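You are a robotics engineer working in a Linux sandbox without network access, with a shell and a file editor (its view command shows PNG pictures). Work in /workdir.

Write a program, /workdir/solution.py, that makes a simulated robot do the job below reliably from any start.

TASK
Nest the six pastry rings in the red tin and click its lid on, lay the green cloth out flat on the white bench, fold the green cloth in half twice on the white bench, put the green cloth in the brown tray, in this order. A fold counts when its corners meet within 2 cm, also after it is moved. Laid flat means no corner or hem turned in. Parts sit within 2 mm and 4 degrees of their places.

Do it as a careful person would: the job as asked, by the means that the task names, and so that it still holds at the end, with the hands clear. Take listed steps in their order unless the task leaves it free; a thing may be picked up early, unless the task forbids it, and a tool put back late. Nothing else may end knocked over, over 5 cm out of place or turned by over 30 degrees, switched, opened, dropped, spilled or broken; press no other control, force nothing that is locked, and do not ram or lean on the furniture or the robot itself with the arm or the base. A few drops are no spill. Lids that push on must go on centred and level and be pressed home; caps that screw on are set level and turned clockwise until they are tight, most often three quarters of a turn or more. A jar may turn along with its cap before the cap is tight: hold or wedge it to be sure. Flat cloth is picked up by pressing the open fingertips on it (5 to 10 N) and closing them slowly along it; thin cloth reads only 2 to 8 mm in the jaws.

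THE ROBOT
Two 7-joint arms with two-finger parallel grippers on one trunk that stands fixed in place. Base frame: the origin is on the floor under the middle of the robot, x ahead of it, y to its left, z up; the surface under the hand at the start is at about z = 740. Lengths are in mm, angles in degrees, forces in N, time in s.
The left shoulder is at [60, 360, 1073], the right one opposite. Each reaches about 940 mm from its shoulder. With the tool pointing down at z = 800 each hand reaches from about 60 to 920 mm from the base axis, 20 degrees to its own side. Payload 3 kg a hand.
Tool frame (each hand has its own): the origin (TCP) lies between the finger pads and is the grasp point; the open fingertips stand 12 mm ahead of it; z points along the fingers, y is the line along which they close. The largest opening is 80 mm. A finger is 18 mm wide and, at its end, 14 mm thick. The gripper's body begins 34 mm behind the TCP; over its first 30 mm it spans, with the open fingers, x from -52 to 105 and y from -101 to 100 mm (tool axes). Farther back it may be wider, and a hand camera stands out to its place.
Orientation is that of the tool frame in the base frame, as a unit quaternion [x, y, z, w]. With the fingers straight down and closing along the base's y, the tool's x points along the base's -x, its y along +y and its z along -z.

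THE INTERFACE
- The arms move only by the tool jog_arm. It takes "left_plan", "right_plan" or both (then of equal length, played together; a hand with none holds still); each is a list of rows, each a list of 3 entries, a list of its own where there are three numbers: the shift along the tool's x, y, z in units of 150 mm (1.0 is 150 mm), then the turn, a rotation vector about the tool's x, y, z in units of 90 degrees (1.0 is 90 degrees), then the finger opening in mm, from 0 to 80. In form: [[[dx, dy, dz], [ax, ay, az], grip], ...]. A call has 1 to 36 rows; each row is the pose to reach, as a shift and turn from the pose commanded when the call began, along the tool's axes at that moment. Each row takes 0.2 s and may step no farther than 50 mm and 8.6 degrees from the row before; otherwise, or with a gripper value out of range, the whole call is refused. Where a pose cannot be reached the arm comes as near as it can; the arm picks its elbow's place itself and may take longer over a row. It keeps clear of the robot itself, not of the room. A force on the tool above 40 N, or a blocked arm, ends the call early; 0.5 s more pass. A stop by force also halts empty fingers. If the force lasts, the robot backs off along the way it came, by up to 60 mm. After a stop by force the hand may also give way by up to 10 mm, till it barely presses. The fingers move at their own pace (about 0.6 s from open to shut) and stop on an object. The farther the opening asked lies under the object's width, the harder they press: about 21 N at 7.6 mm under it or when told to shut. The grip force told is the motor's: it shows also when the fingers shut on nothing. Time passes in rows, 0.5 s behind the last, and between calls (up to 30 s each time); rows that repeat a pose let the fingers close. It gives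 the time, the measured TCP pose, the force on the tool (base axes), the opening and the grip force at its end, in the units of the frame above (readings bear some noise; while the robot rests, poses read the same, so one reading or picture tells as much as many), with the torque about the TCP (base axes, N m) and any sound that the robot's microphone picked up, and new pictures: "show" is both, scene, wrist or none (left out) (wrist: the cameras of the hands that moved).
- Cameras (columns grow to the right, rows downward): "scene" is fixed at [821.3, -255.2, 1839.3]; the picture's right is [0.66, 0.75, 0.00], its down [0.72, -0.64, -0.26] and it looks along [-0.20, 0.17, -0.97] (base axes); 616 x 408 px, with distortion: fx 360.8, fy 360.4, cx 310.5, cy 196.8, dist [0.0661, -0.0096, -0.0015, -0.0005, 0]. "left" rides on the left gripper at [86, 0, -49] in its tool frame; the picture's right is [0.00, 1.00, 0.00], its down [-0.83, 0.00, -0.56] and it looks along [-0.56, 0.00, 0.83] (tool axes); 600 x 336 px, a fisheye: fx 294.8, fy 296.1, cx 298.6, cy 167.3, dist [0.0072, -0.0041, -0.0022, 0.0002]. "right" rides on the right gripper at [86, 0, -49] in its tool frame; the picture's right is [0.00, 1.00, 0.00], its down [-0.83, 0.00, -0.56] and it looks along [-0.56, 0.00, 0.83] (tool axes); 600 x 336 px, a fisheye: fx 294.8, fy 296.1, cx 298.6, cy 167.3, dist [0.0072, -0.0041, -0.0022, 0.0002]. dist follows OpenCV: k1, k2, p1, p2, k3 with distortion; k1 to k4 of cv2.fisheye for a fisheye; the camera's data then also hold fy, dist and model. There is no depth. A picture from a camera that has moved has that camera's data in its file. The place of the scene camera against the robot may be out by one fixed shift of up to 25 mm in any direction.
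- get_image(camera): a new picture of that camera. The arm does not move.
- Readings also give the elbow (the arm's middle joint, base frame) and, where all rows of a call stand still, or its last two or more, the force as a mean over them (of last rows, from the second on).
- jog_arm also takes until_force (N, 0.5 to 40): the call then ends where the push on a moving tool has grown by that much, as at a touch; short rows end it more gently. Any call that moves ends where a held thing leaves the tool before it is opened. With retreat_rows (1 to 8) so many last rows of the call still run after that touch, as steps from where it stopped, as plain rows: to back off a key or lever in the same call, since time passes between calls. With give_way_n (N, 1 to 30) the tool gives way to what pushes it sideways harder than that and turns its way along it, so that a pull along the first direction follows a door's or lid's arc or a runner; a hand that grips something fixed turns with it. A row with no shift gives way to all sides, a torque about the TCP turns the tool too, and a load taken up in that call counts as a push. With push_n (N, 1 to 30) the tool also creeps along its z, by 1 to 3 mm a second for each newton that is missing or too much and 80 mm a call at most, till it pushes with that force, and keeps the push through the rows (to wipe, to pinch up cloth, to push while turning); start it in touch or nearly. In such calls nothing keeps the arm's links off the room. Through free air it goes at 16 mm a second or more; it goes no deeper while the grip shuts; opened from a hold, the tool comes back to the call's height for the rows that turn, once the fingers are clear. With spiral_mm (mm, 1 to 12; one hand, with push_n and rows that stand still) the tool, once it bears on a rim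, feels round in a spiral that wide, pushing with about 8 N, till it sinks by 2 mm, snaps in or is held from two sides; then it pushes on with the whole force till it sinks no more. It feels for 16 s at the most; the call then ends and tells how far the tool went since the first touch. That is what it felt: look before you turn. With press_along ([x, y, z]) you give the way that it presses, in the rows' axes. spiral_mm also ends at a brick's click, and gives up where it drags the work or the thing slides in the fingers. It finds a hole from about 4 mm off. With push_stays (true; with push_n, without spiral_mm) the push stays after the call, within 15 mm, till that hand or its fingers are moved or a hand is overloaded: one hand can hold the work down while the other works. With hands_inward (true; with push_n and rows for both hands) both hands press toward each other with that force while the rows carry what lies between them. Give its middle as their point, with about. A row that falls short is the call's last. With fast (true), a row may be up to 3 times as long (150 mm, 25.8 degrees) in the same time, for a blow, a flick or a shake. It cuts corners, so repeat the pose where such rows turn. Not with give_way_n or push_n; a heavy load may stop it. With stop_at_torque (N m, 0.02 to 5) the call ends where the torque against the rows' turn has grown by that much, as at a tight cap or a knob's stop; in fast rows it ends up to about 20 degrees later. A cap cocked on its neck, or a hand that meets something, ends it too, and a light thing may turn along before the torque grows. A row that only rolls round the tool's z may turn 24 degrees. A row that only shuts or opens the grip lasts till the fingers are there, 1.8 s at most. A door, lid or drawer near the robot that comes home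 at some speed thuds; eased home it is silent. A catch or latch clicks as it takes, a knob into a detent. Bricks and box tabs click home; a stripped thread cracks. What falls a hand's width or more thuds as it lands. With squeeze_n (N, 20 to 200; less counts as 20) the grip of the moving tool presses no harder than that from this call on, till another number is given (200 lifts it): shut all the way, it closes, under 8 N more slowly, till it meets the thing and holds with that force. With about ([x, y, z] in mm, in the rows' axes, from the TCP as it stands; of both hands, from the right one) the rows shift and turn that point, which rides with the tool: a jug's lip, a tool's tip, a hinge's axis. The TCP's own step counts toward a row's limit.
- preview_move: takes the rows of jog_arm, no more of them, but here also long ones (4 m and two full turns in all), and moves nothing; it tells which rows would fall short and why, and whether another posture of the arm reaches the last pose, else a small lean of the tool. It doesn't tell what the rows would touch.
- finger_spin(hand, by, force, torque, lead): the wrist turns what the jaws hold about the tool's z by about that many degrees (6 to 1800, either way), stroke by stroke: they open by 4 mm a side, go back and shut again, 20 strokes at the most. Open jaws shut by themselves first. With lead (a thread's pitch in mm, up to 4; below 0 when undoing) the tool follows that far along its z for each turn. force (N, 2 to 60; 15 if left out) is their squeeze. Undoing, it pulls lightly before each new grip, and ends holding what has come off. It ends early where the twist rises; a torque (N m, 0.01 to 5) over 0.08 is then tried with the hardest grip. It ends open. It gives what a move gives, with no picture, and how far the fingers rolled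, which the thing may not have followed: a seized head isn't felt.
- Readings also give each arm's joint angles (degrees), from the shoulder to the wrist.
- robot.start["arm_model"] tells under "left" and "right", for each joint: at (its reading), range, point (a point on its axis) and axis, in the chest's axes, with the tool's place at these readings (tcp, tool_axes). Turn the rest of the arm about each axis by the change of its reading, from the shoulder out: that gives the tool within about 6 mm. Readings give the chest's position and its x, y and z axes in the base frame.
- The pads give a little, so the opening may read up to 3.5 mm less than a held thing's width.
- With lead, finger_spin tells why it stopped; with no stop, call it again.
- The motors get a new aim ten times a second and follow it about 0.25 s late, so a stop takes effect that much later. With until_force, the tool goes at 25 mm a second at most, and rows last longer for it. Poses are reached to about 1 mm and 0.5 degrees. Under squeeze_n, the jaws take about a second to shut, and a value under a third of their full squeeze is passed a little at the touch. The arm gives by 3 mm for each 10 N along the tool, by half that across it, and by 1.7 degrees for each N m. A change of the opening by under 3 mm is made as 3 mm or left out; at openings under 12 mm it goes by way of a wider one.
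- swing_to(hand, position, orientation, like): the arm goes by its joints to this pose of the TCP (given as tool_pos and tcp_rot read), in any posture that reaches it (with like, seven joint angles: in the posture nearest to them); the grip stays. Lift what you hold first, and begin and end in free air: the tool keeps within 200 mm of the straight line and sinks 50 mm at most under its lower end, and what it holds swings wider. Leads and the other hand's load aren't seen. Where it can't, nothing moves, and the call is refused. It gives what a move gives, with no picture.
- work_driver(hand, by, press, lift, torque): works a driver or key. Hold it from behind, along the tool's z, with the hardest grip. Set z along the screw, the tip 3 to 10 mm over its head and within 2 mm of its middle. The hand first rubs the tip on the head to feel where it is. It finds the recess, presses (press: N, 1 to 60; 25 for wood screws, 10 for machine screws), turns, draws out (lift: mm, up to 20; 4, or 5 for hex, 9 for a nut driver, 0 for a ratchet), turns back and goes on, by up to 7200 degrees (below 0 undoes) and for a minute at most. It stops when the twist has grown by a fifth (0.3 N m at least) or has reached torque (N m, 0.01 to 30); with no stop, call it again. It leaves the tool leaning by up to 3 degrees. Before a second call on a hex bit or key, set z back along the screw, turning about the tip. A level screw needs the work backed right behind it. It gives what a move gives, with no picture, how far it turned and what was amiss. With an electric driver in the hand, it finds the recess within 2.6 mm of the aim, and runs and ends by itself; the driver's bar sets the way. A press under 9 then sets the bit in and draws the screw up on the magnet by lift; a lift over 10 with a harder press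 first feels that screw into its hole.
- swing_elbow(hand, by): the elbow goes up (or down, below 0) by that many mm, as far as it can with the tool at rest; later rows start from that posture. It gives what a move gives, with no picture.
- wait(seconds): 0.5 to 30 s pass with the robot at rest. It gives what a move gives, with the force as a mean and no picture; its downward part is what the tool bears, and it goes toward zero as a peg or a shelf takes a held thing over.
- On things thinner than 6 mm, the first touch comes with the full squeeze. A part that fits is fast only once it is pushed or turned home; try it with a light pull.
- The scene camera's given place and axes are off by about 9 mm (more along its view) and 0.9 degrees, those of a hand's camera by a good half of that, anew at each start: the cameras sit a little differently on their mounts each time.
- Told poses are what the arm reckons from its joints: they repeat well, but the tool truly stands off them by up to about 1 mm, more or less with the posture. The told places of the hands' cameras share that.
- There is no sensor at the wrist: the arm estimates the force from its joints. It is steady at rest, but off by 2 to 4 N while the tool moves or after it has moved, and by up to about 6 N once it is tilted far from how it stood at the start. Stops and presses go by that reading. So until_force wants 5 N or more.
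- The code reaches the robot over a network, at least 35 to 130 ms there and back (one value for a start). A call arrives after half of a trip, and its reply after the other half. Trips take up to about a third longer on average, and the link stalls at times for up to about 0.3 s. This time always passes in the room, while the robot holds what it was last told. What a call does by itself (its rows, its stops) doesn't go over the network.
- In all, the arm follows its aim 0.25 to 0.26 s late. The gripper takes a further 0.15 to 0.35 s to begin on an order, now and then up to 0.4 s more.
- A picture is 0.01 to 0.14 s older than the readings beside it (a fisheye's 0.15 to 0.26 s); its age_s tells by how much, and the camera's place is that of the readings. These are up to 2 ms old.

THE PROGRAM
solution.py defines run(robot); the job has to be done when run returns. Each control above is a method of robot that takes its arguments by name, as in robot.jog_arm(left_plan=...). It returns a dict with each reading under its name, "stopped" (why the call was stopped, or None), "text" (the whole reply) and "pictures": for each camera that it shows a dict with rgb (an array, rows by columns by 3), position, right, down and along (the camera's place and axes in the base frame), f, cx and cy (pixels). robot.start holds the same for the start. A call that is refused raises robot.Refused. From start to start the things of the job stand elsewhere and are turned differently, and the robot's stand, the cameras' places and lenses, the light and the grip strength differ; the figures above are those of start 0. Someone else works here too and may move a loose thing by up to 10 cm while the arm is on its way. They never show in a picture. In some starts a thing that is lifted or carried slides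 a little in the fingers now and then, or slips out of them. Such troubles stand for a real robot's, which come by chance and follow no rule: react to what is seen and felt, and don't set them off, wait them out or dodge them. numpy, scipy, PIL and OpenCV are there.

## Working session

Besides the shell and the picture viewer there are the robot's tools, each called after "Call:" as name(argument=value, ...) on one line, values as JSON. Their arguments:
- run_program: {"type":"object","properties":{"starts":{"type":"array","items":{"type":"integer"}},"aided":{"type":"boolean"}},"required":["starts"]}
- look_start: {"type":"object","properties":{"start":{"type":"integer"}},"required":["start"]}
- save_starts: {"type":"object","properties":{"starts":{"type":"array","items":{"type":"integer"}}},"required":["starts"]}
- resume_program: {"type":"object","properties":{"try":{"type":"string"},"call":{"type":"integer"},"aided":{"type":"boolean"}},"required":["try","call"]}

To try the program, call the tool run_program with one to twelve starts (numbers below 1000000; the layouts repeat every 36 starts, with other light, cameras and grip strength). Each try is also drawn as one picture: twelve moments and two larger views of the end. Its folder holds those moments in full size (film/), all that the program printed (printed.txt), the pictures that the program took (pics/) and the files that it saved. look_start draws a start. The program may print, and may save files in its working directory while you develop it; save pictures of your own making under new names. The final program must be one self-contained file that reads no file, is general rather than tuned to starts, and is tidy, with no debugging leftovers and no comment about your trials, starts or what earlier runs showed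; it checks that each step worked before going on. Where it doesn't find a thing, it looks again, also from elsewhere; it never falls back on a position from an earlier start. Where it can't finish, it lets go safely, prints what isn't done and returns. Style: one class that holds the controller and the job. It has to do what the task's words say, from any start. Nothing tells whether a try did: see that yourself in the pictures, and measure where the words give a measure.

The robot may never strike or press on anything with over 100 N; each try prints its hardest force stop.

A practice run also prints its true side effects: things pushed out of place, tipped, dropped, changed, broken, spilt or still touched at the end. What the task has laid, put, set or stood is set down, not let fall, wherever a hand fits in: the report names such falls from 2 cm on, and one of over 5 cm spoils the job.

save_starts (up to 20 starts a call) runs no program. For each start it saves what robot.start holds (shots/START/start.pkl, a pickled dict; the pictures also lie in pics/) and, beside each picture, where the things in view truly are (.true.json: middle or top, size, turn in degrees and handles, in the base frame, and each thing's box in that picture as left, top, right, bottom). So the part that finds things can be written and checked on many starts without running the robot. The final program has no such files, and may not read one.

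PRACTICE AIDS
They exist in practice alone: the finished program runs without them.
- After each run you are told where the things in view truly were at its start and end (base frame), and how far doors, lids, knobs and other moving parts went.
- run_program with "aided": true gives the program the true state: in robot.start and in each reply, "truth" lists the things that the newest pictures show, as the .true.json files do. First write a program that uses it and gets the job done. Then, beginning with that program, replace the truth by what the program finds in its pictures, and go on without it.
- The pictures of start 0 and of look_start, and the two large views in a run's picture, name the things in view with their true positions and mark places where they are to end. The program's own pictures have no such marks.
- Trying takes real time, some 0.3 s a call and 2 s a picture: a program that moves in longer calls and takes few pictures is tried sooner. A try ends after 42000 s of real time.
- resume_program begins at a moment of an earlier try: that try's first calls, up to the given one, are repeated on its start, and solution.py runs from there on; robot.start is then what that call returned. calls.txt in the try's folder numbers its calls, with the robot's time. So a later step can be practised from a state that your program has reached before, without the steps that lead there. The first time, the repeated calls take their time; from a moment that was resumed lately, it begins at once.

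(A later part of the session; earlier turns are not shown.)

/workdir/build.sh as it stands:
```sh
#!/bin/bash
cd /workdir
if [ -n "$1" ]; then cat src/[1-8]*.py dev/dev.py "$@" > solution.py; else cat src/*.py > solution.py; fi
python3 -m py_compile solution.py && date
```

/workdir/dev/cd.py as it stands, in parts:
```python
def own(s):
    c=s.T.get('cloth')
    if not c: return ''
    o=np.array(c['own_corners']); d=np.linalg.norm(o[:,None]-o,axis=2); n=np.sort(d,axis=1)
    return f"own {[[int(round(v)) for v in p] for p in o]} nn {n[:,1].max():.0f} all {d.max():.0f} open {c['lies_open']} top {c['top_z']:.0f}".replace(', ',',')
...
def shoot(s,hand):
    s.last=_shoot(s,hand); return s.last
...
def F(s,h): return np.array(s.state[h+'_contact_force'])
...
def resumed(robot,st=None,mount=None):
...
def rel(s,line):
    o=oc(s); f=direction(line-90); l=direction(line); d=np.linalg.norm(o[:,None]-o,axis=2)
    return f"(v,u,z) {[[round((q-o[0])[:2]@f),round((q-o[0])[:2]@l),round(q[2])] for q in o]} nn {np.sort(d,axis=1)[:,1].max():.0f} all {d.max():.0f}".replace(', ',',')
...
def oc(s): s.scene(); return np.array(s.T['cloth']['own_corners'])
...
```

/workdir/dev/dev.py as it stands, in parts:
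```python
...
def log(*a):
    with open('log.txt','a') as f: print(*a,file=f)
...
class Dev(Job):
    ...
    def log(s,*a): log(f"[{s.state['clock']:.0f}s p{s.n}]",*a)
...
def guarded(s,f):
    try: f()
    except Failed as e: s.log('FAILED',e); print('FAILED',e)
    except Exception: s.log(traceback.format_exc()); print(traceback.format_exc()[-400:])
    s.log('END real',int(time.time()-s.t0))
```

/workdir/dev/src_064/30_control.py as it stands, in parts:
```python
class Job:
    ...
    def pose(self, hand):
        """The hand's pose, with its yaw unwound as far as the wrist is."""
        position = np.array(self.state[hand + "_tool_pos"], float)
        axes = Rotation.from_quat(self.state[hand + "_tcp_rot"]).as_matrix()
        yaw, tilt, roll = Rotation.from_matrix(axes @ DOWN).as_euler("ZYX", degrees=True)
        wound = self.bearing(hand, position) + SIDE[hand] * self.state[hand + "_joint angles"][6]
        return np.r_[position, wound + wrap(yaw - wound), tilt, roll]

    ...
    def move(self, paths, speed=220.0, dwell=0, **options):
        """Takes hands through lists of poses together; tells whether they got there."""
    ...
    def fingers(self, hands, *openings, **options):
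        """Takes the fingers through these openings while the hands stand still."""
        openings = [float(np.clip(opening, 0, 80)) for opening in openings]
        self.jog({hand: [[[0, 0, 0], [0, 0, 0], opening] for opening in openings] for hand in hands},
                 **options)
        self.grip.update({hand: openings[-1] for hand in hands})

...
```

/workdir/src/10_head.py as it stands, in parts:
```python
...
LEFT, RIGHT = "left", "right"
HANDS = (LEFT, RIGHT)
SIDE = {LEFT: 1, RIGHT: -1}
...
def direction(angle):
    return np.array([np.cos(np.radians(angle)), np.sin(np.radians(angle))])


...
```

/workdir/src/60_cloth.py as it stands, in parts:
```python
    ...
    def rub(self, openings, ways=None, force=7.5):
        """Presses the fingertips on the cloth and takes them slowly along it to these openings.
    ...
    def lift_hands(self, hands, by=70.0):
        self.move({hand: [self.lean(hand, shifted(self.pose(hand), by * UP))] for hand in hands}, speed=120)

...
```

View /workdir/view/a.png

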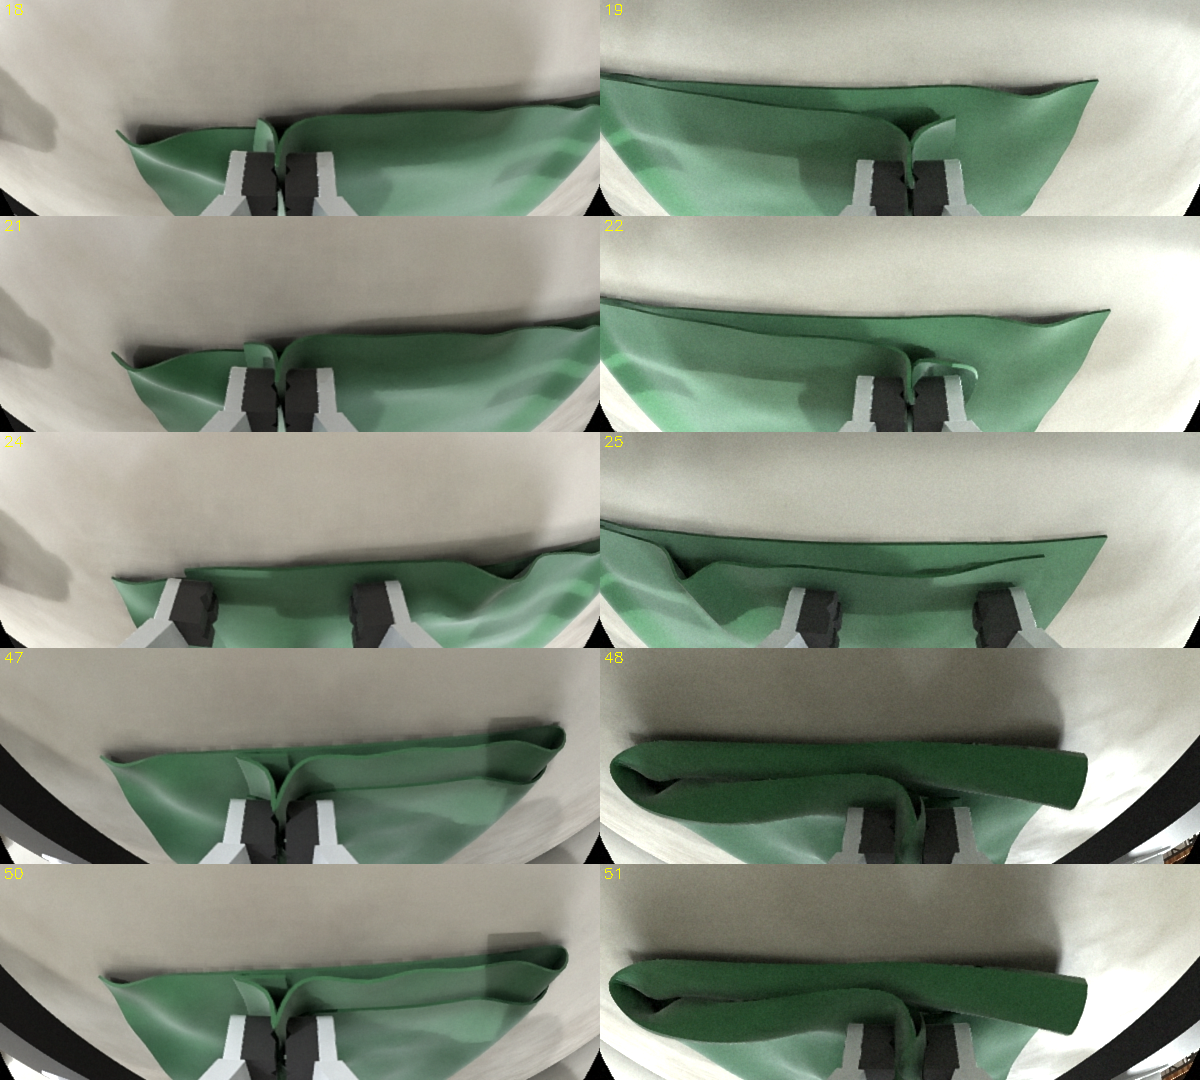

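```bash
cd /workdir
grep -n "" runs/071_start27/calls.txt | sed -n 410,432p | cut -c1-150
cat > dev/c7.py <<'EOF'
PL,PR,FORCE=0.0,0.3,25
def exp(s):
    s.verbose=1; fw=direction(-1.5)
    for _ in range(2): s.move({h:[np.r_[s.pose(h)[:5],-SIDE[h]*p]] for h,p in ((LEFT,PL),(RIGHT,PR))},dwell=1)
    def T(): return ' '.join(f"{h[0]} z{s.pose(h)[2]:.1f} p{-SIDE[h]*s.pose(h)[5]:.1f} F{F(s,h)} T{np.round(s.state[h+'_torque'][1],2)}" for h in HANDS)
    s.log(T())
    s.fingers(HANDS,*[0]*8,push_n=FORCE); s.log(T(),rel(s,90))
    for g in (22,44,65):
        s.rub({LEFT:float(g),RIGHT:min(g,59.)},dict.fromkeys(HANDS,fw),FORCE); s.log(T(),own(s) if oc(s) is not None else '')
    s.lift_hands(HANDS,40); s.log('MARK',rel(s,90)); s.shoot(LEFT); s.shoot(RIGHT)
def run(robot):
    s=resumed(robot,27); guarded(s,lambda:exp(s))
EOF
./build.sh dev/cd.py dev/c7.py
```

```text
410:410 743.6 s get_image
411:411 743.8 s get_image
412:412 744.0 s get_image
413:413 744.2 s get_image
414:414 746.1 s jog_arm
415:415 746.3 s get_image
416:416 746.4 s get_image
417:417 746.6 s get_image
418:418 747.6 s jog_arm
419:419 747.8 s get_image
420:420 747.9 s get_image
421:421 748.1 s get_image
422:422 752.4 s jog_arm
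423:423 752.5 s get_image
424:424 752.6 s get_image
425:425 752.8 s get_image
426:426 753.9 s jog_arm
427:427 754.0 s get_image
428:428 754.1 s get_image
429:429 754.3 s get_image
430:430 755.3 s jog_arm
431:431 759.9 s jog_arm
432:432 764.9 s jog_arm
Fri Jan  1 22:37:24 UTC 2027
```

Call:
resume_program(try="066_start27", call=450, aided=true)

```text
start 27: the program ran to its end; ended at 831 s after 15 calls; force stops 1, the hardest at 52 N; side effects: none; picture: runs/072_start27/film.png
truly, at the start (base frame, mm): red tin middle [520.0, 266.0, 750.0], turned -20.0 degrees; purple pastry ring middle [623.0, 287.0, 755.0], turned 5.0 degrees; green pastry ring middle [376.0, 263.0, 755.0], turned -68.0 degrees; yellow pastry ring middle [446.0, 399.0, 755.0], turned -130.0 degrees; orange pastry ring middle [666.0, 416.0, 755.0], turned 42.0 degrees; pink pastry ring middle [537.0, 479.0, 755.0], turned 57.0 degrees; teal pastry ring middle [602.0, 146.0, 755.0], turned 48.0 degrees; red tin lid middle [747.0, 204.0, 764.0], turned -171.0 degrees; green cloth middle [585.0, -75.0, 760.0], its own corners [[497.0, 20.0, 741.0], [618.0, -23.0, 741.0], [642.0, -65.0, 760.0], [501.0, -171.0, 742.0]], 22% lying open; white bench top [660.0, -10.0, 740.0], turned -90.0 degrees; shift tray top [520.0, -410.0, 744.0], turned -90.0 degrees; brown tray middle [520.0, -410.0, 755.0], turned -90.0 degrees
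truly, at the end (base frame, mm): red tin middle [523.0, 465.0, 750.0], turned -26.0 degrees; red tin lid middle [523.0, 465.0, 774.0], turned -176.0 degrees; green cloth middle [474.0, -1.0, 746.0], its own corners [[371.0, 115.0, 741.0], [384.0, 104.0, 745.0], [398.0, 108.0, 751.0], [382.0, 119.0, 741.0]], 27% lying open; white bench top [660.0, -10.0, 740.0], turned -90.0 degrees; shift tray top [520.0, -410.0, 744.0], turned -90.0 degrees; brown tray middle [520.0, -410.0, 755.0], turned -90.0 degrees
```

```bash
cd /workdir && cat runs/072_start27/log.txt | cut -c1-250
```

```text
[817s p1] l z762.0 p0.1 F[0.4 1.9 0.6] T0.4 r z763.5 p0.4 F[1.2 1.1 5. ] T0.24
[819s p1]   ! stopped in row 6 (left hand): the force on the tool passed its limit at 52 N (the readings are from after the stop); the commanded pose is now the measured one
[819s p1] pinch left [454.3  90.6 758.5 -92.6 -11.1   0.7] Fz 4 gap 3.5 right [ 447.1 -105.3  759.2   87.7  -11.    -0.1] Fz 5 gap 3.5
[819s p2] l z758.5 p-0.7 F[0.5 0.  4.4] T0.4 r z759.2 p-0.1 F[ 0.2 -0.1  5.3] T0.01 (v,u,z) [[0,0,743],[55,-10,745],[67,-16,754],[9,3,741]] nn 16 all 70
[822s p3] l z757.6 p-1.8 F[ 4.5  1.6 23.5] T0.17 r z757.6 p-1.3 F[ 4.7 -1.9 23.2] T-0.36 own [[390,116,741],[431,105,742],[443,103,749],[401,120,741]] nn 14 all 55 open 0.26 top 772
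[825s p4] l z757.6 p-1.5 F[ 8.8  2.2 25.9] T0.39 r z757.3 p-1.5 F[ 6.7 -2.5 25.1] T-0.36 own [[385,116,746],[407,104,742],[419,105,749],[396,120,741]] nn 14 all 36 open 0.25 top 771
[829s p5] l z757.7 p-1.1 F[ 7.2  1.  24.1] T0.59 r z756.9 p-1.6 F[ 3.3 -1.3 24.5] T-0.54 own [[372,117,747],[385,105,742],[405,109,744],[383,120,741]] nn 20 all 34 open 0.26 top 771
[831s p6] MARK (v,u,z) [[0,0,741],[13,-11,745],[27,-7,751],[11,4,741]] nn 16 all 30
[831s p8] END real 80
```

```bash
cd /workdir && ls && wc -l src/*.py dev/*.py
```

```text
__pycache__
build.sh
dev
dump.py
mb.py
mont.py
mv.py
mz.py
mz2.py
pics
pk.py
runs
shots
solution.py
src
start0
view
   447 src/10_head.py
   219 src/20_cloth_vision.py
   167 src/30_control.py
   429 src/40_rings.py
    92 src/50_room.py
   315 src/60_cloth.py
   108 src/70_fold.py
    61 dev/base.py
    17 dev/bite.py
    22 dev/c1.py
    24 dev/c2.py
    61 dev/c3.py
     8 dev/c4.py
    19 dev/c5.py
     6 dev/c6.py
    12 dev/c7.py
    92 dev/cd.py
    14 dev/cl.py
    45 dev/dev.py
    23 dev/e1.py
    28 dev/e2.py
    13 dev/e3.py
    10 dev/e4.py
    29 dev/kin.py
    16 dev/off.py
    15 dev/p1.py
    28 dev/p2.py
     2 dev/r4.py
    12 dev/t1.py
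    25 dev/t10.py
    15 dev/t11.py
    26 dev/t12.py
    29 dev/t2.py
    39 dev/t3.py
    22 dev/t4.py
    16 dev/t5.py
    25 dev/t6.py
    20 dev/t7.py
    11 dev/t8.py
    23 dev/t9.py
  2585 total
```

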